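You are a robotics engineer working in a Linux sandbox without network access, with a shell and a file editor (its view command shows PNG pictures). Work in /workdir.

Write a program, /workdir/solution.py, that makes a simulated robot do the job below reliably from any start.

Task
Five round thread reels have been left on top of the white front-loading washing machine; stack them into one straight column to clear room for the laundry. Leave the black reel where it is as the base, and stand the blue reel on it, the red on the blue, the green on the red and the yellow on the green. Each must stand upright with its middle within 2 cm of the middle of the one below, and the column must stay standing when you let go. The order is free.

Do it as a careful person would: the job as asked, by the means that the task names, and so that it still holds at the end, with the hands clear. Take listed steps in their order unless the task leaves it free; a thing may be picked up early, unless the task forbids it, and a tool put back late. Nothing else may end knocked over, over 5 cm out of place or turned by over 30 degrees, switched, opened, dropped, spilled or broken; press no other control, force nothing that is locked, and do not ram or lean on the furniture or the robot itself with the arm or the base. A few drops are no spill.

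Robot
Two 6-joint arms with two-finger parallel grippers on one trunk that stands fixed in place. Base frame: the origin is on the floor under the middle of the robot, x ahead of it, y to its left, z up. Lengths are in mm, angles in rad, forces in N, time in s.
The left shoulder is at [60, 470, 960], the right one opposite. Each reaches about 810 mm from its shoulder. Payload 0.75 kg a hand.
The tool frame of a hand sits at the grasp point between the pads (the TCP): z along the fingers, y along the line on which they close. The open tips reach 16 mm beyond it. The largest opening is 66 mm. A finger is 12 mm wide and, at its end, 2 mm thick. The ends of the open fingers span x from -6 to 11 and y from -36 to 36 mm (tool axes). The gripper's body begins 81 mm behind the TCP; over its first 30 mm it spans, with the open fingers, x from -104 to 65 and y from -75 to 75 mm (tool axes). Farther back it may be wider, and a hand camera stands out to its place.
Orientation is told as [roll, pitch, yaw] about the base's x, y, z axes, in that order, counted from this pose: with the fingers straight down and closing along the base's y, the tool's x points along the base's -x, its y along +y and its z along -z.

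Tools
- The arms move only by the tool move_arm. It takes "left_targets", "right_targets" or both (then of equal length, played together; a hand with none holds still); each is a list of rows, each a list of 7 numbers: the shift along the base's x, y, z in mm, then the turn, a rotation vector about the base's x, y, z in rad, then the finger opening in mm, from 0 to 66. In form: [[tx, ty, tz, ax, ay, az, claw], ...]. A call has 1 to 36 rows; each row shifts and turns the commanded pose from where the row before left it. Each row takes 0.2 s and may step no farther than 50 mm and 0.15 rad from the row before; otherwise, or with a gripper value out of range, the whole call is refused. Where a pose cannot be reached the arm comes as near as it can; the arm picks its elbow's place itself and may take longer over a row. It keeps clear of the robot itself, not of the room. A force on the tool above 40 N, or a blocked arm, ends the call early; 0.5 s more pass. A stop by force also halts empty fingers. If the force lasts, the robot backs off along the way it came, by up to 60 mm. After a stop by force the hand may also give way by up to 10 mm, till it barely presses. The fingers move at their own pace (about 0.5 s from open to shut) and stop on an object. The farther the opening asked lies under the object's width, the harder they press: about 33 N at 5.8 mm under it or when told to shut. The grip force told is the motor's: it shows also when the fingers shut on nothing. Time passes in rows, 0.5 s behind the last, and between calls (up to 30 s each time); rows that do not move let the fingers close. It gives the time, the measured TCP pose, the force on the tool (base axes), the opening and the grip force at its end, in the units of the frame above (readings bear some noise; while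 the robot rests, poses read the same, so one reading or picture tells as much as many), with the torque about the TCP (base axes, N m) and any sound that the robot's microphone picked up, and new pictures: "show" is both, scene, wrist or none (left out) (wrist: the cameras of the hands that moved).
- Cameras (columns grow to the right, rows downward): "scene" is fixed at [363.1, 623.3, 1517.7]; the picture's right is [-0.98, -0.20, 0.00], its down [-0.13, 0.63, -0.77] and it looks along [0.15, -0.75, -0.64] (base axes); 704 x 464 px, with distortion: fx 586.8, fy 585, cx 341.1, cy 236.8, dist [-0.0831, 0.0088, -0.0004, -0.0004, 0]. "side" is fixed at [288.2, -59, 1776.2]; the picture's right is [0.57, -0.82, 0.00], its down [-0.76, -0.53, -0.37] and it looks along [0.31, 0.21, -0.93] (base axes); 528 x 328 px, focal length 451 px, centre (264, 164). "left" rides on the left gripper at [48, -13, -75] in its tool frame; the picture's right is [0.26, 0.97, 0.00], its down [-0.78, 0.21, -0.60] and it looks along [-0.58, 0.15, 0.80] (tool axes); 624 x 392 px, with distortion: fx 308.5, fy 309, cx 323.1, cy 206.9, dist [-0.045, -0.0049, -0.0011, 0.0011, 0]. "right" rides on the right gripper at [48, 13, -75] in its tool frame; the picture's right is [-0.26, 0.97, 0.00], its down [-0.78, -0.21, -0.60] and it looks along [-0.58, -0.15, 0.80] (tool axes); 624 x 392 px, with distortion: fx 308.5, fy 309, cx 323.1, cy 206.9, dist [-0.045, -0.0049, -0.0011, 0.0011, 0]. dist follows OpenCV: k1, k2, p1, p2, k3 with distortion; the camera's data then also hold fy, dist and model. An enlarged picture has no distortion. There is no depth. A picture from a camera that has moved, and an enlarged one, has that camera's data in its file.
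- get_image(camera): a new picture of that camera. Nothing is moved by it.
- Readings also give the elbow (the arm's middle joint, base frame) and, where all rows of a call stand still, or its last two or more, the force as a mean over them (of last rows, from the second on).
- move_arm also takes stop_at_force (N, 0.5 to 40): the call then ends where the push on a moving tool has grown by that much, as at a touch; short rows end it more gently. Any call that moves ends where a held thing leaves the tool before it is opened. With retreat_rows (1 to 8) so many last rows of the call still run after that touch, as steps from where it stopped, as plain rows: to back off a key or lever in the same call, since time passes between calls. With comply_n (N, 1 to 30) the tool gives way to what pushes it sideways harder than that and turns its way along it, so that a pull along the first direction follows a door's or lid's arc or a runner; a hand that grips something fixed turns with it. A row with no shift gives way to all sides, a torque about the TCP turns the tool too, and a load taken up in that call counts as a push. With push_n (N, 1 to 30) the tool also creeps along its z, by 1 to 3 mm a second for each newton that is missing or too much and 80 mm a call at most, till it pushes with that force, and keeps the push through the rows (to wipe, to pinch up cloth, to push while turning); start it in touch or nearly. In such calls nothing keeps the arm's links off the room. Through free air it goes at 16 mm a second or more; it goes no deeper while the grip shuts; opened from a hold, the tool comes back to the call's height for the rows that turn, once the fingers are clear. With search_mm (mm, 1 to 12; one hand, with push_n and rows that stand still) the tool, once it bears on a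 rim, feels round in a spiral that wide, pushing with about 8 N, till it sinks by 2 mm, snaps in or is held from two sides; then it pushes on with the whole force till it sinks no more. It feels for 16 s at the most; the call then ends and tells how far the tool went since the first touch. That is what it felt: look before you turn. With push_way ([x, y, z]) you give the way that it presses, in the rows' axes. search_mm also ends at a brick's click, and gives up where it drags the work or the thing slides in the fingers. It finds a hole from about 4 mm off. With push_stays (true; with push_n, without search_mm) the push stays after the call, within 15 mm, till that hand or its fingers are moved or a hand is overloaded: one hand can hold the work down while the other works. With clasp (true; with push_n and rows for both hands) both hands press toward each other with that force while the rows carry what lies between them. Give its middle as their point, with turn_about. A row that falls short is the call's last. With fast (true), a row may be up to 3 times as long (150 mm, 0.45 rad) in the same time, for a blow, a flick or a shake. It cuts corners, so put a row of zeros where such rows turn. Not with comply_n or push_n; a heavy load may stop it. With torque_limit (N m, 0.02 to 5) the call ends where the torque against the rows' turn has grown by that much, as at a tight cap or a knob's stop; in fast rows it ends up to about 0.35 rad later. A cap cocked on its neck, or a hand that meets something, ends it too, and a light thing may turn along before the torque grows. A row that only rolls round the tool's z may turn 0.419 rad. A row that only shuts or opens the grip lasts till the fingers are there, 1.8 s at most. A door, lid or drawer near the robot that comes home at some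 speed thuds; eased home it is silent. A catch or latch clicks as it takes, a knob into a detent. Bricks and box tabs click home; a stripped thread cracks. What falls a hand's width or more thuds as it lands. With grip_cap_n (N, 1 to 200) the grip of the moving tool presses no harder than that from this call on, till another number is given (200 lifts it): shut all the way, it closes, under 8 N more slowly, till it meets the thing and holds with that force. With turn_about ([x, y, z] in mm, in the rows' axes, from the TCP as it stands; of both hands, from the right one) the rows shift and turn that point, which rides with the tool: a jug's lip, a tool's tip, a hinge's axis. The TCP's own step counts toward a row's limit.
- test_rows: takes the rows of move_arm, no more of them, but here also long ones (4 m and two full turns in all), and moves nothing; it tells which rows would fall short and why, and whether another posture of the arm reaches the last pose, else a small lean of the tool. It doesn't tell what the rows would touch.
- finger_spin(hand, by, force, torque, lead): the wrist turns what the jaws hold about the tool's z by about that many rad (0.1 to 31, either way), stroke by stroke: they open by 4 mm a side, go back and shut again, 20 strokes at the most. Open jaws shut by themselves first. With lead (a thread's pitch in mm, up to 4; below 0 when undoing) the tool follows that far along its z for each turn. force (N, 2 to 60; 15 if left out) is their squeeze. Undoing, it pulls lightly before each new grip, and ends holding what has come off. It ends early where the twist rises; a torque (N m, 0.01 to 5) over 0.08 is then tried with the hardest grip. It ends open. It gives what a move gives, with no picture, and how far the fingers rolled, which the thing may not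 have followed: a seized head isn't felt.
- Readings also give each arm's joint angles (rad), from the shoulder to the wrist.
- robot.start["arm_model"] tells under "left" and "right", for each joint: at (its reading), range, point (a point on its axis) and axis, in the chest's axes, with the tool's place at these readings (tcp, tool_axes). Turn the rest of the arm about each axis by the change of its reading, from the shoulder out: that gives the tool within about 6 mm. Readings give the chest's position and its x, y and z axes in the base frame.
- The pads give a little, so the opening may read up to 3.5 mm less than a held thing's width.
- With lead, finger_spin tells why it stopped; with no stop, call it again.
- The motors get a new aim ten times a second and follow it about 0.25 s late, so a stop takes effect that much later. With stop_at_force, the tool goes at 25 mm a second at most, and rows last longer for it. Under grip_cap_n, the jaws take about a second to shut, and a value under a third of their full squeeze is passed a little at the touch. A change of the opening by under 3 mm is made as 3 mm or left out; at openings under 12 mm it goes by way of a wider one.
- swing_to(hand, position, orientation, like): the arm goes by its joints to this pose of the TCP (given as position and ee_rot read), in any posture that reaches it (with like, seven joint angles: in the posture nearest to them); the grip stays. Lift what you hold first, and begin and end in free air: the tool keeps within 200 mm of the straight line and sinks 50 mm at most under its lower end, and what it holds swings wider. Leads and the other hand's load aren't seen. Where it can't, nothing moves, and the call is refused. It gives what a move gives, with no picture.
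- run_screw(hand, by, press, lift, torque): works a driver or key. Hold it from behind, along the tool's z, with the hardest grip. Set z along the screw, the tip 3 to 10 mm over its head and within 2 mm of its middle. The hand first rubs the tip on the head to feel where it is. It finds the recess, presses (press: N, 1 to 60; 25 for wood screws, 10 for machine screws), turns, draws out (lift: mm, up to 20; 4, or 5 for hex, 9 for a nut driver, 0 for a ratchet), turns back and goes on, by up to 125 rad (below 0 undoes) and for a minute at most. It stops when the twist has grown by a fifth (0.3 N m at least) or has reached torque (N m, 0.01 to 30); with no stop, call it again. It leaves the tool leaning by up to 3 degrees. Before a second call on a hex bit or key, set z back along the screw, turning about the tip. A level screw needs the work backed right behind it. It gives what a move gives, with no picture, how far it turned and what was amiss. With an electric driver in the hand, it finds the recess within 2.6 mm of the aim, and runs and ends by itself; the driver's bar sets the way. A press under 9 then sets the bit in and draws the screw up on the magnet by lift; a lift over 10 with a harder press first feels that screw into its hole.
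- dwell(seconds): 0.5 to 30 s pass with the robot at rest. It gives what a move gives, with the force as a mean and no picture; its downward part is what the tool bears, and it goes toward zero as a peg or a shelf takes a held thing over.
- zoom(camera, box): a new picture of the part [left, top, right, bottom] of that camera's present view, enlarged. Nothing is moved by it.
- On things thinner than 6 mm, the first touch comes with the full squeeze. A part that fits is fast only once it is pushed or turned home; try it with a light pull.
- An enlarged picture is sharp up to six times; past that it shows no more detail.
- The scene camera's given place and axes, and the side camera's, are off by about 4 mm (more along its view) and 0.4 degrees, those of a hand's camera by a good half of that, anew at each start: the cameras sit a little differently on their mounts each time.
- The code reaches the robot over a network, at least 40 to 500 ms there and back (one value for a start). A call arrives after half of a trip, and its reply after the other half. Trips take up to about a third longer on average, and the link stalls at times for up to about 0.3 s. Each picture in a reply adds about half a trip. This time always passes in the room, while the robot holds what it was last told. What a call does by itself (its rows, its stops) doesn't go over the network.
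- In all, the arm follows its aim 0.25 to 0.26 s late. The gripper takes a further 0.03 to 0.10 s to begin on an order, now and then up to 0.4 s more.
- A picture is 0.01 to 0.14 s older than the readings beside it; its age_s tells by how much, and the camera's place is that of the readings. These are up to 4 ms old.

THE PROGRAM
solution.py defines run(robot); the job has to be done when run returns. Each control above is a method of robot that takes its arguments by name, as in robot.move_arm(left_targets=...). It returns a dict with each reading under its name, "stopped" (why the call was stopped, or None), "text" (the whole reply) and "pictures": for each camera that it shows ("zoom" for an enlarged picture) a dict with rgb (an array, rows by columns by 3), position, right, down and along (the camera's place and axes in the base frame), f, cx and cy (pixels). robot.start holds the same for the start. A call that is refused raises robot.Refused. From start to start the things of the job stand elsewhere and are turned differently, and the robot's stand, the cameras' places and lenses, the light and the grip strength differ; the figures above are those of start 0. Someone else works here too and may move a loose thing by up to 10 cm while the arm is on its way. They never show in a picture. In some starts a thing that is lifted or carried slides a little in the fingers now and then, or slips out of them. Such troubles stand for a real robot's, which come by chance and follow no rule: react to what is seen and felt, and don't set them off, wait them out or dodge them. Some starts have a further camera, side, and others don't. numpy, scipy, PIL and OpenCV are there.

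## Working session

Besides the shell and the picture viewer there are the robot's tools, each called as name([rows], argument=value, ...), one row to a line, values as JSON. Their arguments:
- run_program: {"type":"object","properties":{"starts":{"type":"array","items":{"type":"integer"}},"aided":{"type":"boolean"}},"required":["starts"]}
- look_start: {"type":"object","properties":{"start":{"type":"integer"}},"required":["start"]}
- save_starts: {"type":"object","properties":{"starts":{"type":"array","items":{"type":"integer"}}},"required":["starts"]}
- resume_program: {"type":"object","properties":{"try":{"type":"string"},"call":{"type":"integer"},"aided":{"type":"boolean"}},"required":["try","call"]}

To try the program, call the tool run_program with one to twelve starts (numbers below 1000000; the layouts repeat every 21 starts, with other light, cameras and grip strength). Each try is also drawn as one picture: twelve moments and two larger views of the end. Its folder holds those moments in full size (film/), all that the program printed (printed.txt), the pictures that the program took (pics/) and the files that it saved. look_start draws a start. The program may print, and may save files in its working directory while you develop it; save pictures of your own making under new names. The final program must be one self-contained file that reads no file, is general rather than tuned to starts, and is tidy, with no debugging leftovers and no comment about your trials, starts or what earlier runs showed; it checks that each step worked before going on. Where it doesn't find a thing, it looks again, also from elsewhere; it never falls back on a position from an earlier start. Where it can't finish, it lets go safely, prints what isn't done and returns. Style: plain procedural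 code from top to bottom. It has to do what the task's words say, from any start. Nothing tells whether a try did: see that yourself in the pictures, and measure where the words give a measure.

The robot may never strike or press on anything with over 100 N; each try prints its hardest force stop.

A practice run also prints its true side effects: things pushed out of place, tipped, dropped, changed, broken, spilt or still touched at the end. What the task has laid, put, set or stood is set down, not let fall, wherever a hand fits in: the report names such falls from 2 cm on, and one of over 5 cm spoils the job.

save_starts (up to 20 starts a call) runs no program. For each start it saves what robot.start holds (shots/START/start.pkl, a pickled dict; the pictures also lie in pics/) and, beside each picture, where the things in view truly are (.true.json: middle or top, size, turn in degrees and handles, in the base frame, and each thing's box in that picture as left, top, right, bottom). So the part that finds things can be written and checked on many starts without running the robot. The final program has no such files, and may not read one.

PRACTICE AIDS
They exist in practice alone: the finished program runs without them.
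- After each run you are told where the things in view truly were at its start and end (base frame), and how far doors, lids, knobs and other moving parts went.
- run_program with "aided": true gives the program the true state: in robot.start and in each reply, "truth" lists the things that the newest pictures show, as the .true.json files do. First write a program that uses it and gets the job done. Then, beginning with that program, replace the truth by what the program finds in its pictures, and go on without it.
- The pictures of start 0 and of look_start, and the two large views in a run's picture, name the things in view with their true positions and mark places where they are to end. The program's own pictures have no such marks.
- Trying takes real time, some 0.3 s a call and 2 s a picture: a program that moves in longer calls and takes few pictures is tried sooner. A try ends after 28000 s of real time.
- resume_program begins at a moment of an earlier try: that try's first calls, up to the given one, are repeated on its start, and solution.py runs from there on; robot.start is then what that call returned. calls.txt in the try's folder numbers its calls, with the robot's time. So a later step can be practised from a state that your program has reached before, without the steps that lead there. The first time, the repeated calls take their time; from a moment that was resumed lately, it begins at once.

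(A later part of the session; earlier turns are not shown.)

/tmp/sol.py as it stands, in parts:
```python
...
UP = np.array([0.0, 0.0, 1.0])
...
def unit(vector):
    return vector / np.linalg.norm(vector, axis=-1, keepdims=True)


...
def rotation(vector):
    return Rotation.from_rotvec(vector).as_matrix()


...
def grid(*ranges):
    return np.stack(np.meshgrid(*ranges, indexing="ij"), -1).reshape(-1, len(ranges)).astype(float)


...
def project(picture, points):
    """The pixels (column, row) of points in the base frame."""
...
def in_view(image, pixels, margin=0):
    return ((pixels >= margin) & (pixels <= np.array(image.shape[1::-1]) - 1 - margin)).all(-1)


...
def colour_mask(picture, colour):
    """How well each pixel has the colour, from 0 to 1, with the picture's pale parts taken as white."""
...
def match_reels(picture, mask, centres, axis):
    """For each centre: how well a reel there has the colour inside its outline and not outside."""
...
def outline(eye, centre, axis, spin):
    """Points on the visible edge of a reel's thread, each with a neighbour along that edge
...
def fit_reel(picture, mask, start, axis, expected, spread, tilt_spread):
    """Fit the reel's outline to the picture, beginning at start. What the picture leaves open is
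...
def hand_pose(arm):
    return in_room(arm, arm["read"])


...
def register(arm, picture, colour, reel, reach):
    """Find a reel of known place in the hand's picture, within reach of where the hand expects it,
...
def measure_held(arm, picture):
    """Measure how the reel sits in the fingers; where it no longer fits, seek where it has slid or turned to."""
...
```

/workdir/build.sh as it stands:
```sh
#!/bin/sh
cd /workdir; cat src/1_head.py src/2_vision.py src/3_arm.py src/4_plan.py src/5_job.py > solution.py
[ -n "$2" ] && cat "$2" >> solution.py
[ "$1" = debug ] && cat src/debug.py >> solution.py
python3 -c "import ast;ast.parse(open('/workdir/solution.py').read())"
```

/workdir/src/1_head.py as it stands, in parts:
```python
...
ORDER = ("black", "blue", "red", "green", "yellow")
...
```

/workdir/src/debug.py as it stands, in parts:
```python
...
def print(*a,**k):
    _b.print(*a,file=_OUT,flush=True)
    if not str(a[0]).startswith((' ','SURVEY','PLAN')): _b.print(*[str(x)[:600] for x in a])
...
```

View /tmp/a.png

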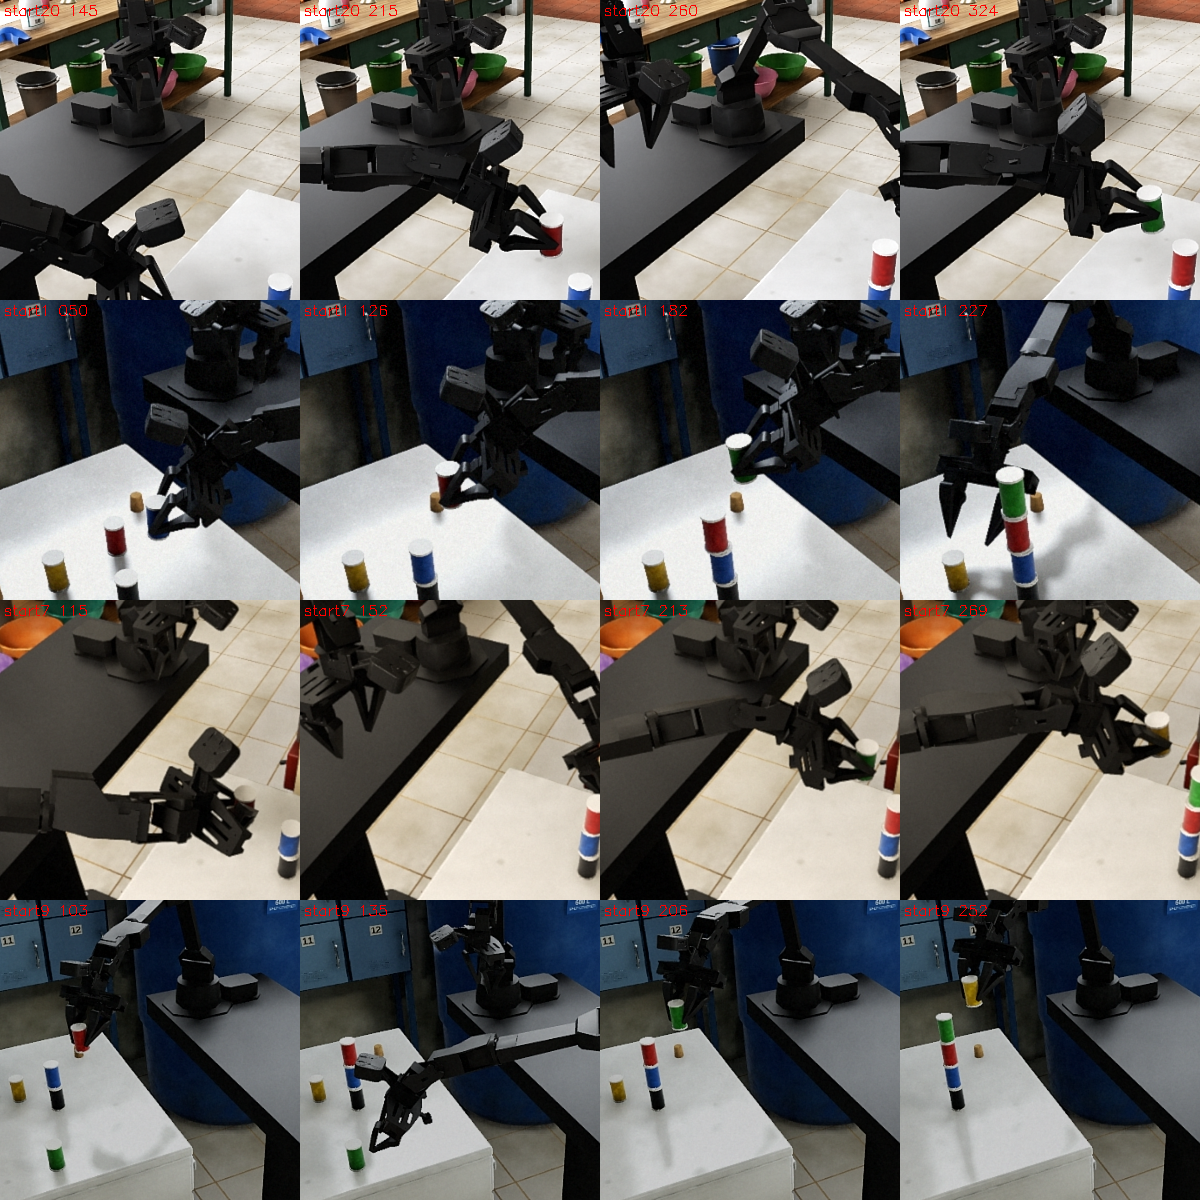

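```bash
cd /workdir && ./build.sh && cp solution.py /tmp/sol.py && sed -n 1,25p /tmp/g.py && cat /tmp/t.py | head -50; cat runs/012_start20/pics/324_scene.json; echo; cat runs/012_start20/pics/296_zoom.json
```

```text
import pickle,sys,json,glob,time
exec(open('src/1_head.py').read()+open('src/2_vision.py').read())
np.set_printoptions(suppress=True,precision=1,linewidth=200)
names=['blue','black','red','green','yellow','cork']
def truth(i):
    T=[]
    for f in sorted(glob.glob(f'shots/{i}/pics/*.true.json'),key=lambda f:'scene' not in f):
        for t in json.load(open(f))['things']:
            if 'size' in t and t['centre'] not in T: T.append(t['centre'])
    return dict(zip(names,np.array(T)))
if __name__=='__main__':
  for i in range(40):
    s=pickle.load(open(f'shots/{i}/start.pkl','rb')); T=truth(i); pic=s['pictures']['scene']; out=''; t0=time.time()
    for n in names[:5]:
        C=reel_candidates(pic,n,np.arange(720,1051,40) if n=='blue' else [877.5],[UP],3)
        sc,c,a=C[0]
        f=fit_reel(pic,colour_mask(pic,n),c,a,c,60,0.02)
        e=pic['position']; c2=e+(f[0]-e)*(877.5-e[2])/(f[0][2]-e[2])
        out+=f' {n[:3]} {sc:.2f}/{C[1][0] if len(C)>1 else 0:.2f} q{f[2]:.2f} dz{f[0][2]-877.5:4.0f} e{np.linalg.norm(c2-T[n]):3.0f}|'
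    print(i,out,'%.1fs'%(time.time()-t0))
import re,sys,numpy as np
np.set_printoptions(suppress=True,precision=1,linewidth=200)
def vec(s): return np.array([float(x) for x in s.split()])
for d in sys.argv[1:]:
    L=np.load(d+'/log.npy'); rows={'l':[],'r':[]}
    for l in open(d+'/log.txt'):
        m=re.match(r'      move (\w).* t ([\d.]+)',l)
        if m: a=m[1]; q=L[np.argmin(abs(L[:,1]-float(m[2])))][9:15]
        m=re.match(r'   reg (\w+) (\d+) True #\d+ q([\d.]+) v([\d.]+) dshift \[(.*?)\] shift \[(.*?)\] tilt \[(.*?)\]',l)
        if m:
            s,t=vec(m[6]),vec(m[7]); w=np.array([np.cos(q[0]),np.sin(q[0]),0]); left=np.cross([0,0,1],w)
            rows[a].append((m[1],int(m[2]),q,s@w,s@left,s[2],t@left,t@w))
    for a in rows:
        print(d,a)
        R=rows[a]
        for i,r in enumerate(R):
            if i+1<len(R) and R[i+1][1]==r[1] or r[1] in (45,40,8): continue
            print('  %-6s %2d q %s  rad %5.1f side %5.1f z %5.1f  pitch %5.1f roll %5.1f'%(r[0],r[1],' '.join('%5.2f'%x for x in r[2]),*r[3:]))
{"position": [815.0, -526.3, 1416.3], "right": [0.8769, 0.4807, 0.0], "down": [0.2577, -0.4702, -0.8441], "along": [-0.4057, 0.7402, -0.5362], "f": 539.9, "cx": 341.1, "cy": 236.8, "fy": 538.3, "dist": [-0.0831, 0.0088, -0.0004, -0.0004, 0], "model": "radial", "age_s": 0.138}
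{"position": [815.0, -526.3, 1416.3], "right": [0.8769, 0.4807, 0.0], "down": [0.2577, -0.4702, -0.8441], "along": [-0.4057, 0.7402, -0.5362], "f": 2557.8, "cx": -41.5, "cy": -578.8, "age_s": 0.12}
```

```bash
cd /workdir && cat > /tmp/c.py <<'EOF'
import sys,re,glob,json
exec(open('/tmp/sol.py').read())
np.set_printoptions(suppress=True,precision=1,linewidth=200)
def vec(s): return np.array([float(x) for x in s.replace(',',' ').split()])
def load(f):
    p=json.load(open(f[:-4]+'.json')); p={k:(np.array(v) if isinstance(v,list) and k!='dist' else v) for k,v in p.items()}
    p['rgb']=cv2.imread(f)[:,:,::-1].copy(); return p
CAM={'left':(np.array([48,-13,-75.]),np.array([[0.26,0.97,0],[-0.78,0.21,-0.6],[-0.58,0.15,0.8]])),'right':(np.array([48,13,-75.]),np.array([[-0.26,0.97,0],[-0.78,-0.21,-0.6],[-0.58,-0.15,0.8]]))}
def tool(p,n):
    M=np.array([p['right'],p['down'],p['along']]).T@CAM[n][1]; U,_,V=np.linalg.svd(M); R=U@V
    return p['position']-R@CAM[n][0],R
def pairs(run):
    fs=sorted(glob.glob(run+'/pics/*.png')); kind=[f[:-4].split('_')[-1] for f in fs]
    P=[(fs[i-1],fs[i]) for i in range(1,len(fs)) if kind[i]=='scene' and kind[i-1] in('left','right') and (i+1==len(fs) or kind[i+1]!='zoom')]
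    E=[];held=None;q=None
    for l in open(run+'/log.txt'):
        if l.startswith('SURVEY'): reels=eval(l[l.index('{'):l.index('}')+1]); held=None
        if l.startswith('PLAN'): col=l.split()[1]
        m=re.match(r'\s+move .* q \[(.*?)\]',l)
        if m: q=vec(m[1])
        m=re.match(r'   held .*\[(.*?)\] pitch (\S+) roll (\S+)',l)
        if m: pt,ro=np.radians([float(m[2]),float(m[3])]); held=(vec(m[1]),unit(np.array([-np.cos(pt),ro,-np.sin(pt)])))
        m=re.match(r'   reg (\w+) (14|12) True .* shift \[(.*?)\] tilt \[(.*?)\]',l)
        if m: E.append(dict(base=m[1],reach=int(m[2]),shift=vec(m[3]),tilt=rotation(np.radians(vec(m[4]))),held=held,col=col,reels=reels,q=q))
    return [(e,p) for e,p in zip(E,P)] if len(E)==len(P) else print('mismatch',run,len(E),len(P)) or []
if __name__=='__main__':
  for run in sys.argv[1:]:
    print(run)
    for e,(hf,sf) in pairs(run):
        if e['held'] is None: continue
        n=hf[:-4].split('_')[-1]; h,s=load(hf),load(sf); p,R=tool(h,n); p=p+e['shift']; R=e['tilt']@R
        c,a=p+R@e['held'][0],R@e['held'][1]
        mask=colour_mask(s,e['col']); off=grid(np.arange(-30,31,1.5),np.arange(-30,31,1.5))@[s['right'],s['down']]
        sc=match_reels(s,mask,c+off,a); c0=(c+off)[sc.argmax()]
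        c1,a1,q,v=fit_reel(s,mask,c0,a,c0,4,0.02)
        eye=s['position']; c2=eye+(c1-eye)*(c[2]-eye[2])/(c1[2]-eye[2])
        w=unit(R[:,2]*[1,1,0]); left=np.cross(UP,w); d=c2-c; sh=e['shift']
        print(' ',n[0],e['col'].ljust(6),e['reach'],'sc %.2f q %.2f'%(sc.max(),q),'hand shift rad %5.1f side %5.1f z %5.1f | scene says rad %5.1f side %5.1f'%(sh@w,sh@left,sh[2],(sh+d)@w,(sh+d)@left),'q',np.array2string(e['q'],precision=2))
EOF
python3 /tmp/c.py runs/012_start20 runs/012_start1 runs/012_start7 runs/012_start6 runs/012_start9
```

```text
runs/012_start20
mismatch runs/012_start20 18 19
runs/012_start1
mismatch runs/012_start1 30 31
runs/012_start7
mismatch runs/012_start7 18 19
runs/012_start6
mismatch runs/012_start6 17 18
runs/012_start9
mismatch runs/012_start9 18 19
```

```bash
cd /workdir && sed -i "s|fs=sorted(glob.glob(run+'/pics/\*.png'));|fs=[f for f in sorted(glob.glob(run+'/pics/*.png')) if '/000_' not in f];|" /tmp/c.py && python3 /tmp/c.py runs/012_start20 runs/012_start1 runs/012_start7 runs/012_start6 runs/012_start9
```

```text
runs/012_start20
  r blue   14 sc 0.66 q 0.66 hand shift rad  -9.1 side  -1.2 z   5.1 | scene says rad   4.6 side  -0.3 q [ 0.77  0.97 -0.66  0.72  0.79]
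  r blue   12 sc 0.67 q 0.66 hand shift rad  -1.4 side   1.0 z   5.3 | scene says rad   4.4 side   0.8 q [ 0.57  0.82 -0.78  0.51  0.84]
  r red    14 sc 0.73 q 0.60 hand shift rad -12.7 side   0.6 z   2.8 | scene says rad   4.7 side   1.5 q [ 0.76  0.76 -0.53  0.89  0.62]
  r red    12 sc 0.67 q 0.59 hand shift rad  -5.9 side   2.9 z   3.8 | scene says rad   3.6 side   2.1 q [ 0.64  0.83 -0.83  0.49  0.88]
  r green  14 sc 0.60 q 0.45 hand shift rad -20.8 side   3.8 z   1.9 | scene says rad   4.2 side   2.4 q [ 0.86  0.7  -0.24  0.97  0.24]
  r green  12 sc 0.58 q 0.50 hand shift rad -18.2 side   9.2 z   5.3 | scene says rad   3.0 side   0.8 q [ 0.77  0.99 -0.77  0.19  0.75]
runs/012_start1
  l blue   14 sc 0.46 q 0.23 hand shift rad -11.7 side   7.3 z   9.1 | scene says rad -19.6 side  54.1 q [ 1.01  1.29  0.4   0.59 -0.48]
  l blue   12 sc 0.49 q 0.62 hand shift rad  -8.9 side   5.2 z   8.9 | scene says rad  -2.7 side  10.1 q [ 0.75  0.99  0.25  0.6  -0.26]
  l red    14 sc 0.40 q 0.62 hand shift rad -17.0 side   5.4 z   6.3 | scene says rad  -0.8 side   3.4 q [ 1.02  1.18  0.31  0.66 -0.38]
  l red    12 sc 0.33 q 0.51 hand shift rad  -9.1 side   5.7 z   8.5 | scene says rad  -2.5 side   6.0 q [ 0.78  0.88  0.2   0.69 -0.23]
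  l green  14 sc 0.41 q 0.35 hand shift rad -23.1 side   5.7 z   4.9 | scene says rad  -3.5 side   3.3 q [ 1.01  0.97  0.26  0.88 -0.31]
  l green  12 sc 0.34 q 0.40 hand shift rad -15.7 side   1.2 z   7.0 | scene says rad  -4.7 side   8.9 q [ 0.84  0.91  0.24  0.59 -0.25]
  r yellow 14 sc 0.97 q 0.79 hand shift rad   3.6 side  -2.9 z  -2.6 | scene says rad  14.8 side  -6.6 q [ 0.95  0.66  0.32  1.03 -0.41]
  r yellow 12 sc 0.97 q 0.76 hand shift rad  14.3 side  -2.7 z   4.5 | scene says rad  18.0 side  -4.6 q [ 0.82  1.01  1.79  0.42 -1.86]
  l yellow 14 sc 0.38 q 0.16 hand shift rad -41.0 side  -0.1 z   3.2 | scene says rad -10.4 side  46.1 q [ 0.83  0.41  0.17  1.28 -0.2 ]
  l yellow 14 sc 0.47 q 0.34 hand shift rad -37.9 side   1.8 z   3.6 | scene says rad  -5.0 side   2.9 q [ 0.94  0.56 -0.21  1.27  0.3 ]
  l yellow 14 sc 0.44 q 0.42 hand shift rad -37.0 side   2.4 z   3.2 | scene says rad  -6.2 side   1.0 q [ 0.98  0.65 -0.02  1.18  0.04]
  l yellow 12 sc 0.44 q 0.41 hand shift rad -24.2 side  -1.1 z   6.2 | scene says rad  -5.7 side   8.3 q [ 0.91  0.9  -0.18  0.55  0.21]
runs/012_start7
  l blue   14 sc 0.92 q 0.68 hand shift rad -13.3 side  12.7 z   2.4 | scene says rad  -2.6 side  12.8 q [ 0.9   1.19  0.43  0.49 -0.52]
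  l blue   12 sc 0.90 q 0.73 hand shift rad  -7.7 side  13.8 z   5.7 | scene says rad  -2.3 side  14.3 q [ 0.66  0.92  0.28  0.44 -0.32]
  r red    14 sc 0.08 q 0.00 hand shift rad  13.4 side  17.0 z  -5.6 | scene says rad  23.4 side   2.3 q [ 1.11  1.34  0.72  0.64 -0.83]
  r red    12 sc 0.12 q 0.11 hand shift rad  16.0 side  17.1 z  -4.6 | scene says rad  47.2 side  32.5 q [ 0.84  1.15  1.13  0.5  -1.22]
  r green  14 sc 0.40 q 0.56 hand shift rad  -3.1 side  17.3 z   0.5 | scene says rad   9.9 side   9.1 q [ 0.9   0.79 -0.25  0.92  0.51]
  r green  12 sc 0.40 q 0.61 hand shift rad   1.8 side  17.9 z   2.6 | scene says rad   9.1 side  14.2 q [ 0.77  0.84 -0.4   0.54  0.6 ]
  r yellow 14 sc 0.51 q 0.55 hand shift rad   1.6 side  12.6 z  -0.8 | scene says rad  10.1 side   4.1 q [ 1.01  0.82 -0.04  0.92  0.22]
  r yellow 12 sc 0.50 q 0.44 hand shift rad   5.8 side  17.6 z  -0.1 | scene says rad   9.9 side  12.3 q [ 0.91  0.97 -0.06  0.35  0.19]
runs/012_start6
  r blue   14 sc 0.84 q 0.67 hand shift rad  -8.2 side  -4.9 z   9.6 | scene says rad   5.6 side  -3.9 q [ 0.84  1.11 -0.69  0.62  0.89]
  r blue   12 sc 0.86 q 0.67 hand shift rad  -2.8 side  -5.2 z   9.2 | scene says rad   4.8 side  -4.0 q [ 0.65  0.98 -0.85  0.43  0.97]
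  r red    14 sc 0.92 q 0.69 hand shift rad  -8.0 side  -4.4 z   7.7 | scene says rad   4.9 side  -3.1 q [ 0.86  0.97 -0.56  0.77  0.72]
  r red    12 sc 0.91 q 0.75 hand shift rad  -5.4 side  -3.6 z   8.6 | scene says rad   5.2 side  -3.5 q [ 0.7   0.89 -0.73  0.51  0.83]
  l green  14 sc 0.34 q 0.42 hand shift rad  -9.5 side  11.7 z   0.7 | scene says rad   4.2 side  18.7 q [ 0.76  0.53  0.44  1.04 -0.56]
  l green  14 sc 0.28 q 0.41 hand shift rad -13.6 side  12.4 z   2.3 | scene says rad   0.4 side  18.3 q [ 0.93  0.84  0.28  0.84 -0.32]
  l green  12 sc 0.23 q 0.43 hand shift rad  -8.6 side  27.1 z   5.2 | scene says rad   0.5 side  32.6 q [ 0.79  0.97  0.59  0.25 -0.6 ]
  r yellow 14 sc 0.91 q 0.59 hand shift rad -19.3 side   3.6 z   7.4 | scene says rad   4.6 side  -2.1 q [ 0.91  0.61 -0.15  1.1   0.22]
  r yellow 12 sc 0.97 q 0.64 hand shift rad  -8.4 side  -1.8 z   8.1 | scene says rad   4.9 side  -4.9 q [ 0.89  0.99 -0.41  0.28  0.43]
runs/012_start9
  r blue   14 sc 0.92 q 0.65 hand shift rad  -2.7 side  23.1 z   3.4 | scene says rad   5.7 side  18.8 q [ 1.1   1.43 -0.53  0.58  0.8 ]
  r blue   12 sc 0.90 q 0.59 hand shift rad   1.2 side  20.7 z   4.4 | scene says rad   5.2 side  21.4 q [ 0.89  1.23 -0.39  0.53  0.59]
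  r red    14 sc 0.94 q 0.78 hand shift rad  -0.3 side  23.5 z   1.0 | scene says rad   7.4 side  15.6 q [ 1.23  1.39 -0.14  0.67  0.25]
  r red    12 sc 0.92 q 0.62 hand shift rad   4.7 side  21.0 z   3.4 | scene says rad  10.0 side  19.9 q [ 0.99  1.17 -0.02  0.64  0.09]
  r green  14 sc 0.94 q 0.72 hand shift rad  -0.7 side  22.2 z   1.3 | scene says rad  10.0 side  17.7 q [ 1.25  1.24 -0.12  0.82  0.23]
  r green  12 sc 0.92 q 0.69 hand shift rad   6.1 side  19.5 z   3.3 | scene says rad  11.0 side  19.2 q [ 1.    1.01 -0.02  0.81  0.08]
  r yellow 14 sc 0.89 q 0.59 hand shift rad  -5.3 side  25.6 z  -1.3 | scene says rad   5.8 side  13.3 q [ 1.25  1.14 -0.1   0.89  0.21]
  r yellow 12 sc 0.87 q 0.65 hand shift rad   1.4 side  23.4 z   3.6 | scene says rad  14.5 side  20.4 q [1.02 0.9  0.   0.86 0.07]
```

```bash
cd /workdir; cat > /tmp/c2.py <<'EOF'
exec(open('/tmp/c.py').read().split("if __name__")[0])
run='runs/012_start20'; tiles=[]
for e,(hf,sf) in pairs(run):
    if e['held'] is None: continue
    h=load(hf); p,R=tool(h,'right')
    for shift,tilt,colr in ((np.array([2.,2.5,6]),rotation(np.radians([5.4,2,0])),(0,255,0)),):
        g=dict(h); g['position']=p+shift+tilt@(h['position']-p)
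        for k in ('right','down','along'): g[k]=tilt@h[k]
        im=cv2.resize(h['rgb'][:,:,::-1],None,fx=2,fy=2,interpolation=cv2.INTER_CUBIC); out=''
        for c in ORDER:
            if c not in e['reels'] or c==e['col']: continue
            ce=np.array(e['reels'][c][:3]); px=project(g,outline(g['position'],ce,UP,0.1)[0])
            if not in_view(h['rgb'],px).mean()>0.5: continue
            for x in px: cv2.circle(im,tuple(int(v) for v in (x+.5)*2),1,colr,-1)
            mask=colour_mask(g,c); st=np.arange(-20,21,2.); sl=unit(ce-g['position']); sw=unit(np.cross(UP,sl)); cs=ce+grid(st,st,np.arange(-30,31,10))@[sw,np.cross(sl,sw),sl]
            c0=cs[match_reels(g,mask,cs,UP).argmax()]
            for ts in (0.001,0.1):
                c1,a1,q,v=fit_reel(g,mask,c0,UP,c0,50,ts)
                out+='\n      %s ts %.3f dist %.0f seen %.0f q%.2f v%.2f d %s axis %s'%(c,ts,np.linalg.norm(ce-g['position']),np.linalg.norm(c1-g['position']),q,v,c1-ce,np.degrees(a1[:2]))
        print(hf[-13:],e['base'],e['reach'],out)
        tiles.append(im[::-1,::-1][384:,600:1100])
cv2.imwrite('/tmp/a.png',np.vstack([np.hstack(tiles[0::2]),np.hstack(tiles[1::2])]))
EOF
python3 /tmp/c2.py
```

```text
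103_right.png black 14 
      black ts 0.001 dist 257 seen 263 q0.84 v1.00 d [ 7.4  8.  -0.1] axis [ 0. -0.]
      black ts 0.100 dist 257 seen 265 q0.86 v1.00 d [ 9.1  8.  -1.2] axis [ 1.  -0.1]
      green ts 0.001 dist 363 seen 372 q0.86 v1.00 d [-0.7 18.4  0.2] axis [ 0. -0.]
      green ts 0.100 dist 363 seen 374 q0.89 v1.00 d [ 0.9 19.4 -0.8] axis [1.6 0.5]
      yellow ts 0.001 dist 306 seen 315 q0.85 v1.00 d [12.   9.4 -0.4] axis [ 0. -0.]
      yellow ts 0.100 dist 306 seen 321 q0.85 v1.00 d [16.9  8.6 -3.3] axis [ 3.1 -1. ]
108_right.png black 12 
      black ts 0.001 dist 160 seen 163 q0.88 v1.00 d [3.7 2.3 0.9] axis [-0.  0.]
      black ts 0.100 dist 160 seen 162 q0.88 v1.00 d [3.3 2.3 1.1] axis [-0.4  0.1]
      green ts 0.001 dist 287 seen 291 q0.96 v1.00 d [-3.1 10.8  0.8] axis [-0.  0.]
      green ts 0.100 dist 287 seen 291 q0.96 v1.00 d [-3.6 10.4  1. ] axis [-0.4 -0.1]
      yellow ts 0.001 dist 212 seen 217 q0.81 v1.00 d [6.8 3.7 1.2] axis [0. 0.]
      yellow ts 0.100 dist 212 seen 220 q0.82 v1.00 d [ 9.5  3.4 -0.3] axis [ 2.9 -0.7]
211_right.png blue 14 
      black ts 0.001 dist 282 seen 295 q0.79 v0.74 d [12.1  8.2 -5.7] axis [0. 0.]
      black ts 0.100 dist 282 seen 292 q0.79 v0.73 d [ 9.9  8.2 -4.1] axis [0.1 0.2]
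      blue ts 0.001 dist 253 seen 258 q0.78 v1.00 d [ 5.9  8.4 -0.4] axis [ 0. -0.]
      blue ts 0.100 dist 253 seen 264 q0.88 v1.00 d [10.6  8.6 -3.7] axis [ 2.7 -0.6]
      green ts 0.001 dist 380 seen 388 q0.92 v1.00 d [-1.6 18.2 -1.4] axis [ 0. -0.]
      green ts 0.100 dist 380 seen 390 q0.92 v1.00 d [-0.1 19.2 -2.6] axis [0.7 0.5]
      yellow ts 0.001 dist 326 seen 337 q0.68 v1.00 d [13.   9.5 -3.2] axis [ 0. -0.]
      yellow ts 0.100 dist 326 seen 345 q0.80 v1.00 d [18.9  8.5 -8.1] axis [ 3.1 -0.8]
214_right.png blue 12 
      blue ts 0.001 dist 153 seen 155 q0.75 v0.86 d [3.1 2.1 0.7] axis [0. 0.]
      blue ts 0.100 dist 153 seen 158 q0.77 v0.85 d [ 5.1  2.4 -0.6] axis [2.5 0.4]
      yellow ts 0.001 dist 225 seen 235 q0.90 v0.61 d [11.1  1.4 -1.6] axis [-0. -0.]
      yellow ts 0.100 dist 225 seen 235 q0.90 v0.60 d [10.8  1.5 -2.1] axis [ 1.6 -0.5]
320_right.png red 14 
      blue ts 0.001 dist 286 seen 299 q0.69 v0.75 d [11.4 12.  -5.4] axis [ 0. -0.]
      blue ts 0.100 dist 286 seen 300 q0.85 v0.75 d [12.6 12.2 -4.8] axis [-2.3 -1.7]
      red ts 0.001 dist 256 seen 264 q0.74 v1.00 d [ 7.5 10.9 -1.4] axis [ 0. -0.]
      red ts 0.100 dist 256 seen 272 q0.90 v1.00 d [14.1 12.2 -6.3] axis [ 3.9 -0.2]
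323_right.png red 12 
      red ts 0.001 dist 143 seen 151 q0.97 v0.74 d [ 7.8  2.7 -1. ] axis [-0.  0.]
      red ts 0.100 dist 143 seen 151 q0.99 v0.74 d [ 7.5  2.7 -0.6] axis [-1.2 -0. ]
```

View /tmp/a.png

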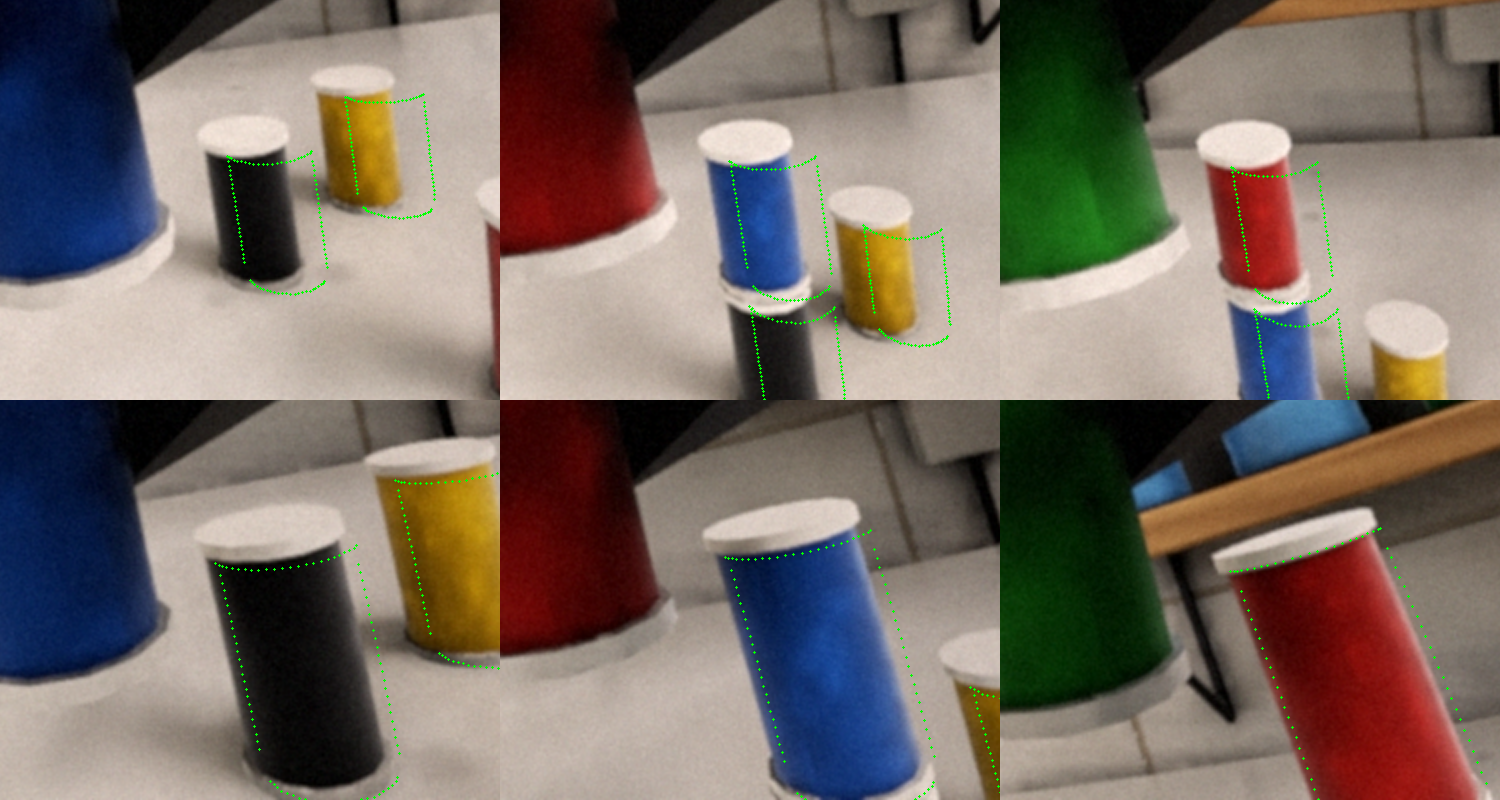

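```bash
cd /workdir && cat /tmp/ds.py | head -50; cat /tmp/ev2.py | head -40; nproc
```

```text
import re,glob,json,pickle,sys,os,numpy as np,cv2
sys.path.insert(0,'/workdir'); import solution as S
from scipy.spatial.transform import Rotation as Ro
def nums(s): return np.array([float(x) for x in re.findall(r'-?\d+\.?\d*',s)])
def build(run,start):
    st=pickle.load(open(f'/workdir/shots/{start}/start.pkl','rb')); mount={}
    for n in ('left','right'):
        a=S.new_arm(st,n); p,R=a['read']; c=st['pictures'][n]
        mount[n]=(R.T@(c['position']-p),R.T@np.column_stack([c['right'],c['down'],c['along']]))
    files=sorted(f for f in glob.glob(run+'/pics/*.png') if re.search(r'_(left|right)\.png',f) and '/000_' not in f)
    groups=[]; prev=None; reels={}; colour=None
    for l in open(run+'/log.txt'):
        if l.startswith('SURVEY'): reels=eval(l[l.index('{'):l.index('}')+1])
        if l.startswith('PLAN'): colour=l.split()[1]
        if l.startswith('   held'):
            groups.append({'held':(colour,nums(l[l.index('['):])[:5]),'qh':float(re.search(r'q(\d\.\d+)',l)[1])}); prev='held'; continue
        if l.startswith('   reg'):
            w=l.split(); v=nums(l[l.index('dshift'):])
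            g={'reg':(w[1],int(w[2]),np.array(reels[w[1]][:3]),v[3:6]-v[:3],v[6:9]),'qr':float(w[5][1:])}
            if prev=='held': groups[-1].update(g)
            else: groups.append(g)
        prev=None
    print(run,len(files),len(groups))
    files=files[len(files)-len(groups):]
    for f,g in zip(files,groups):
        j=json.load(open(f[:-4]+'.json')); n=f[:-4].split('_')[-1]
        pic={k:np.array(j[k]) if isinstance(j[k],list) else j[k] for k in j}
        pic['rgb']=cv2.imread(f)[:,:,::-1].copy()
        R=np.column_stack([pic['right'],pic['down'],pic['along']])@mount[n][1].T; R=Ro.from_matrix(R).as_matrix()
        g.update(file=f,pic=pic,read=(pic['position']-R@mount[n][0],R),name=n,start=start)
    return groups
if __name__=='__main__':
    D=[]
    for s in (0,1,14,20): D+=build(f'/workdir/runs/008_start{s}',s)
    pickle.dump(D,open('/tmp/ds.pkl','wb'))
    print(D[0]['pic'].keys())
    for i,g in enumerate(D):
        if g.get('qr',1)<0.45 or g.get('qh',1)<0.5: print(i,g['start'],g['file'][-13:],g.get('qh'),g.get('qr'),end=' | ')
import sys,pickle,importlib.util,numpy as np,cv2
from multiprocessing import Pool
from scipy.spatial.transform import Rotation as Ro
np.set_printoptions(suppress=True,precision=1,linewidth=220)
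path=sys.argv[1]; out=sys.argv[2]
sp=importlib.util.spec_from_file_location('S',path); S=importlib.util.module_from_spec(sp); sp.loader.exec_module(S)
D=pickle.load(open(sys.argv[3] if len(sys.argv)>3 else '/tmp/ds.pkl','rb'))
cv2.setNumThreads(1)
LAST=[None]; of=S.fit_reel
def ff(*a): LAST[0]=of(*a); return LAST[0]
S.fit_reel=ff
def one(i,prev):
    g=D[i]; r={}
    if 'held' in g:
        p=next((D[k]['held'][1] for k in (i-1,) if 'held' in D[k] and D[k]['held'][0]==g['held'][0]),g['held'][1])
        if prev and 'held' in prev: p=prev['held']
        ax=S.unit(np.array([-np.cos(np.radians(p[3])),np.radians(p[4]),-np.sin(np.radians(p[3]))]))
        arm={'read':g['read'],'shift':np.zeros(3),'tilt':np.eye(3),'held':{'colour':g['held'][0],'centre':p[:3].copy(),'axis':ax},'name':g['name']}
        try: S.measure_held(arm,g['pic'])
        except S.Setback: pass
        h=arm['held']; r['held']=np.r_[h['centre'],np.degrees(np.arcsin(-h['axis'][2])),np.degrees(h['axis'][1]),LAST[0][2]]; r['hfit']=LAST[0]
    if 'reg' in g:
        c,reach,centre,sh,t=g['reg']
        if prev and 'reg' in prev and reach<40: sh,t=prev['reg'][:3],np.r_[prev['reg'][3:5],0]
        arm={'read':g['read'],'shift':sh.copy(),'tilt':S.rotation(np.radians(t)),'name':g['name']}
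        pic=dict(g['pic']); pic['position']=g['read'][0]+sh+arm['tilt']@(pic['position']-g['read'][0])
        for k in ('right','down','along'): pic[k]=arm['tilt']@pic[k]
        ok=S.register(arm,pic,c,(centre,S.UP),reach)
        r['reg']=np.r_[arm['shift'],np.degrees(Ro.from_matrix(arm['tilt']).as_rotvec())[:2],LAST[0][2],LAST[0][3],bool(ok)]; r['rfit']=(pic['position'],pic['right'],pic['down'],pic['along'],LAST[0])
    return r
def seq(idx):
    out=[];prev=None
    for i in idx: prev=one(i,prev); out.append(prev)
    return out
groups=[[0]]
for i in range(1,len(D)):
    same=D[i]['name']==D[i-1]['name'] and D[i].get('held',(0,))[0]==D[i-1].get('held',(0,))[0] and D[i]['start']==D[i-1]['start']
    if same: groups[-1].append(i)
    else: groups.append([i])
with Pool() as P: R=sum(P.map(seq,groups,1),[])
2
```

```bash
cd /workdir && cat > /tmp/mk.py <<'EOF'
# sequences (pick looks, place looks) with scene-camera measurement of the held reel
exec(open('/tmp/c.py').read().split("if __name__")[0])
import pickle
def nums(s): return np.array([float(x) for x in re.findall(r'-?\d+\.?\d*',s)])
SEQ=[]
for run in sys.argv[2:]:
    fs=[f for f in sorted(glob.glob(run+'/pics/*.png')) if '/000_' not in f]; kind=[f[:-4].split('_')[-1] for f in fs]
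    hands=[i for i,k in enumerate(kind) if k in('left','right')]
    G=[];prev=None;n=0
    for l in open(run+'/log.txt'):
        if l.startswith('SURVEY'): reels=eval(l[l.index('{'):l.index('}')+1]); n+=1
        if l.startswith('PLAN'): col=l.split()[1]
        m=re.match(r'\s+move .* q \[(.*?)\]',l)
        if m: q=vec(m[1])
        if l.startswith('   held'):
            v=nums(l[l.index('['):]); pt,ro=np.radians(v[3:5])
            G.append(dict(n=n,q=q,held=(col,v[:3],unit(np.array([-np.cos(pt),ro,-np.sin(pt)]))))); prev='held'; continue
        if l.startswith('   reg'):
            w=l.split(); v=nums(l[l.index('dshift'):])
            g=dict(n=n,q=q,col=w[1],reach=int(w[2]),ok=w[3]=='True',centre=np.array(reels[w[1]][:3]),before=v[3:6]-v[:3],shift=v[3:6],tilt=v[6:9],v=float(w[6][1:]),reels=reels)
            if prev=='held': G[-1].update(g)
            else: G.append(g)
        prev=None
    print(run,len(hands),len(G)); hands=hands[len(hands)-len(G):]
    for i,g in zip(hands,G):
        g['file']=fs[i]; g['name']=kind[i]; g['read']=tool(load(fs[i]),kind[i])
        if 'held' in g and 'col' in g and i+2<len(fs) and kind[i+1]=='scene' and kind[i+2]!='zoom':
            s=load(fs[i+1]); T=rotation(np.radians(g['tilt'])); p,R=g['read']; p=p+g['shift']; R=T@R
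            c,a=p+R@g['held'][1],R@g['held'][2]; mask=colour_mask(s,g['held'][0])
            off=grid(np.arange(-30,31,1.5),np.arange(-30,31,1.5))@[s['right'],s['down']]
            sc=match_reels(s,mask,c+off,a); c0=(c+off)[sc.argmax()]
            c1,a1,qq,v=fit_reel(s,mask,c0,a,c0,4,0.02); g['scenefile']=fs[i+1]
            if qq>0.48 and sc.max()>0.45:
                d=unit(c1-s['position']); r=unit(np.cross(d,UP)); g['scene']=(c1,np.array([r,np.cross(d,r)]))
    for k in sorted({g['n'] for g in G}): SEQ.append([g for g in G if g['n']==k])
pickle.dump(SEQ,open(sys.argv[1],'wb')); print(len(SEQ),sum('scene' in g for s in SEQ for g in s))
EOF
python3 /tmp/mk.py /tmp/seq.pkl runs/011_start* runs/012_start*
cat > /tmp/rp.py <<'EOF'
# replay register() over the sequences with a given solution file
import sys,pickle,json,importlib.util,numpy as np,cv2
from multiprocessing import Pool
from scipy.spatial.transform import Rotation as Ro
np.set_printoptions(suppress=True,precision=1,linewidth=220); cv2.setNumThreads(1)
sp=importlib.util.spec_from_file_location('S',sys.argv[1]); S=importlib.util.module_from_spec(sp); sp.loader.exec_module(S)
for a in sys.argv[2:]:
    if '=' in a: exec(a,S.__dict__)
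SEQ=pickle.load(open('/tmp/seq.pkl','rb'))
def load(f):
    p=json.load(open(f[:-4]+'.json')); p={k:(np.array(v) if isinstance(v,list) and k!='dist' else v) for k,v in p.items()}
    p['rgb']=cv2.imread(f)[:,:,::-1].copy(); return p
LAST=[None]; of=S.fit_reel
def ff(*a): LAST[0]=of(*a); return LAST[0]
S.fit_reel=ff
def seq(G):
    regs=[g for g in G if 'col' in g]
    if not any('held' in g for g in regs): return []
    first=regs[0]; arm={'shift':first['before'].copy(),'tilt':S.rotation(np.radians(first['tilt'])),'name':first['name'],'held':None}
    out=[]; hov=0; sixes=[g for g in regs if g['reach']==6]
    for g in G:
        if g.get('reach')==7:
            hov+=1
            if hov>2 and g is not regs[-1]: continue
        if g.get('reach')==6 and g is not sixes[-1]: continue
        arm['read']=g['read']; pic=load(g['file']); p=g['read'][0]
        pic['position']=p+arm['shift']+arm['tilt']@(pic['position']-p)
        for k in ('right','down','along'): pic[k]=arm['tilt']@pic[k]
        if 'held' in g and 'col' in g:
            if arm['held'] is None: arm['held']={'colour':g['held'][0],'centre':g['held'][1].copy(),'axis':g['held'][2].copy()}
            try: S.measure_held(arm,pic)
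            except S.Setback: pass
        if 'col' not in g: continue
        reach=getattr(S,'REACH',{}).get((g['reach'],'held' in g),g['reach'])
        ok=S.register(arm,pic,g['col'],(g['centre'],S.UP),reach)
        r=dict(key=('place' if 'held' in g else 'pick',g['reach'],hov if g is not regs[-1] else 9),ok=ok,q=LAST[0][2],shift=arm['shift'].copy(),tilt=Ro.from_matrix(arm['tilt']).as_rotvec(),file=g['file'],w=S.unit(g['read'][1][:,2]*[1,1,0]))
        if 'held' in g: r['held']=arm['held']['centre'].copy(); r['haxis']=arm['held']['axis'].copy()
        if 'scene' in g:
            P,R=S.hand_pose(arm); r['res']=g['scene'][0]-(P+R@arm['held']['centre']); r['dirs']=g['scene'][1]
        out.append(r)
    return out
with Pool(2) as P: R=[r for r in P.map(seq,SEQ,1) if r]
pickle.dump(R,open('/tmp/rp.pkl','wb'))
for key in (('pick',45,0),('pick',14,0),('pick',12,0),('pick',8,0),('pick',6,0),('place',40,0),('place',14,0),('place',12,0),('place',7,1),('place',7,2)):
    A=[];B=[];fail=0;Q=[]
    for rs in R:
        for r in rs:
            if r['key'][:2]==key[:2] and (key[1]!=7 or r['key'][2]==key[2]):
                fail+=not r['ok']; Q.append(r['q'])
                ref=[x for x in rs if x['key'][:2]==('pick',6)] if key[0]=='pick' and key[1]!=6 else [x for x in rs if x['key']==('place',7,9) and x['ok']]
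                if ref:
                    w=r['w']; l=np.cross(S.UP,w); d=r['shift']-ref[-1]['shift']; t=np.degrees(r['tilt']-ref[-1]['tilt']); A.append([d@w,d@l,d[2],t@l,t@w])
                if 'res' in r: B.append(r['dirs']@r['res'])
    A=np.array(A); print(key,'n',len(Q),'fail',fail,'q %.2f'%np.mean(Q),'mean',A.mean(0),'rms',np.sqrt((A**2).mean(0)),'max',np.abs(A).max(0),('scene rms %s max %s'%(np.sqrt(np.mean(np.square(B),0)),np.abs(B).max(0)) if B else ''))
H=[np.r_[np.std([r['held'] for r in rs if 'held' in r],0),np.degrees(np.std([r['haxis'] for r in rs if 'held' in r],0))] for rs in R]
print('held scatter median',np.median(H,0),'mean',np.mean([r['held'] for rs in R for r in rs if 'held' in r],0))
EOF
time python3 /tmp/rp.py /tmp/sol.py
```

```text
runs/011_start1 59 59
runs/011_start10 59 59
runs/011_start14 68 68
runs/011_start20 65 65
runs/011_start5 62 62
runs/011_start7 53 53
runs/012_start1 110 110
runs/012_start11 55 55
runs/012_start2 58 58
runs/012_start20 63 63
runs/012_start4 47 47
runs/012_start6 56 56
runs/012_start7 69 69
runs/012_start9 57 57
82 66
('pick', 45, 0) n 57 fail 0 q 0.88 mean [-3.6  0.5  0.8 -0.7  0.1] rms [4.4 5.1 1.8 1.  0.6] max [12.2 10.8  8.4  3.   3.1] 
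('pick', 14, 0) n 57 fail 0 q 0.88 mean [-3.7  0.4  0.5 -0.7  0.1] rms [4.5 5.  1.8 0.9 0.6] max [12.3 11.4  7.5  1.9  2.3] 
('pick', 12, 0) n 57 fail 0 q 0.90 mean [-1.6  0.4 -0.  -0.4  0.1] rms [2.  2.1 0.7 0.6 0.2] max [4.2 4.5 2.3 1.4 0.7] 
('pick', 8, 0) n 57 fail 0 q 0.88 mean [-0.5  0.2  0.1 -0.2  0. ] rms [0.8 0.9 0.3 0.3 0.1] max [1.7 2.  1.  0.7 0.4] 
('pick', 6, 0) n 57 fail 0 q 0.85 mean [2.4 0.3 0.  0.8 0.3] rms [4.7 4.2 5.1 1.5 0.8] max [22.3 12.3 19.1  4.1  3.4] 
('place', 40, 0) n 63 fail 0 q 0.89 mean [-8.8  1.  -3.4 -0.7 -0.1] rms [9.9 4.4 5.2 1.  0.9] max [18.3  8.5 20.6  3.   2.2] 
('place', 14, 0) n 61 fail 0 q 0.88 mean [-8.9  0.9 -2.5 -0.6 -0. ] rms [10.   4.   3.4  0.8  1. ] max [17.9  9.1  9.2  1.8  2.1] scene rms [10.2  5.7] max [18.8 14.7]
('place', 12, 0) n 60 fail 3 q 0.83 mean [-3.4  0.6 -0.7 -0.2  0. ] rms [4.3 2.7 1.6 0.3 0.6] max [9.3 8.4 6.1 0.8 1.5] scene rms [6.6 3.5] max [15.8  7.9]
('place', 7, 1) n 49 fail 2 q 0.77 mean [-0.8  0.1  0.3 -0.1  0. ] rms [2.  1.2 1.4 0.2 0.4] max [5.9 7.1 6.1 0.6 1.3] 
('place', 7, 2) n 41 fail 0 q 0.84 mean [-0.   0.   0.3 -0.1 -0. ] rms [0.9 0.5 0.7 0.1 0.2] max [2.8 1.9 2.8 0.2 0.6] 
held scatter median [0.1 0.  0.1 0.2 0.1 0.3] mean [ 1.2 -0.  -0.6]
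real	1m32.586s
user	2m55.534s
sys	0m3.941s
```

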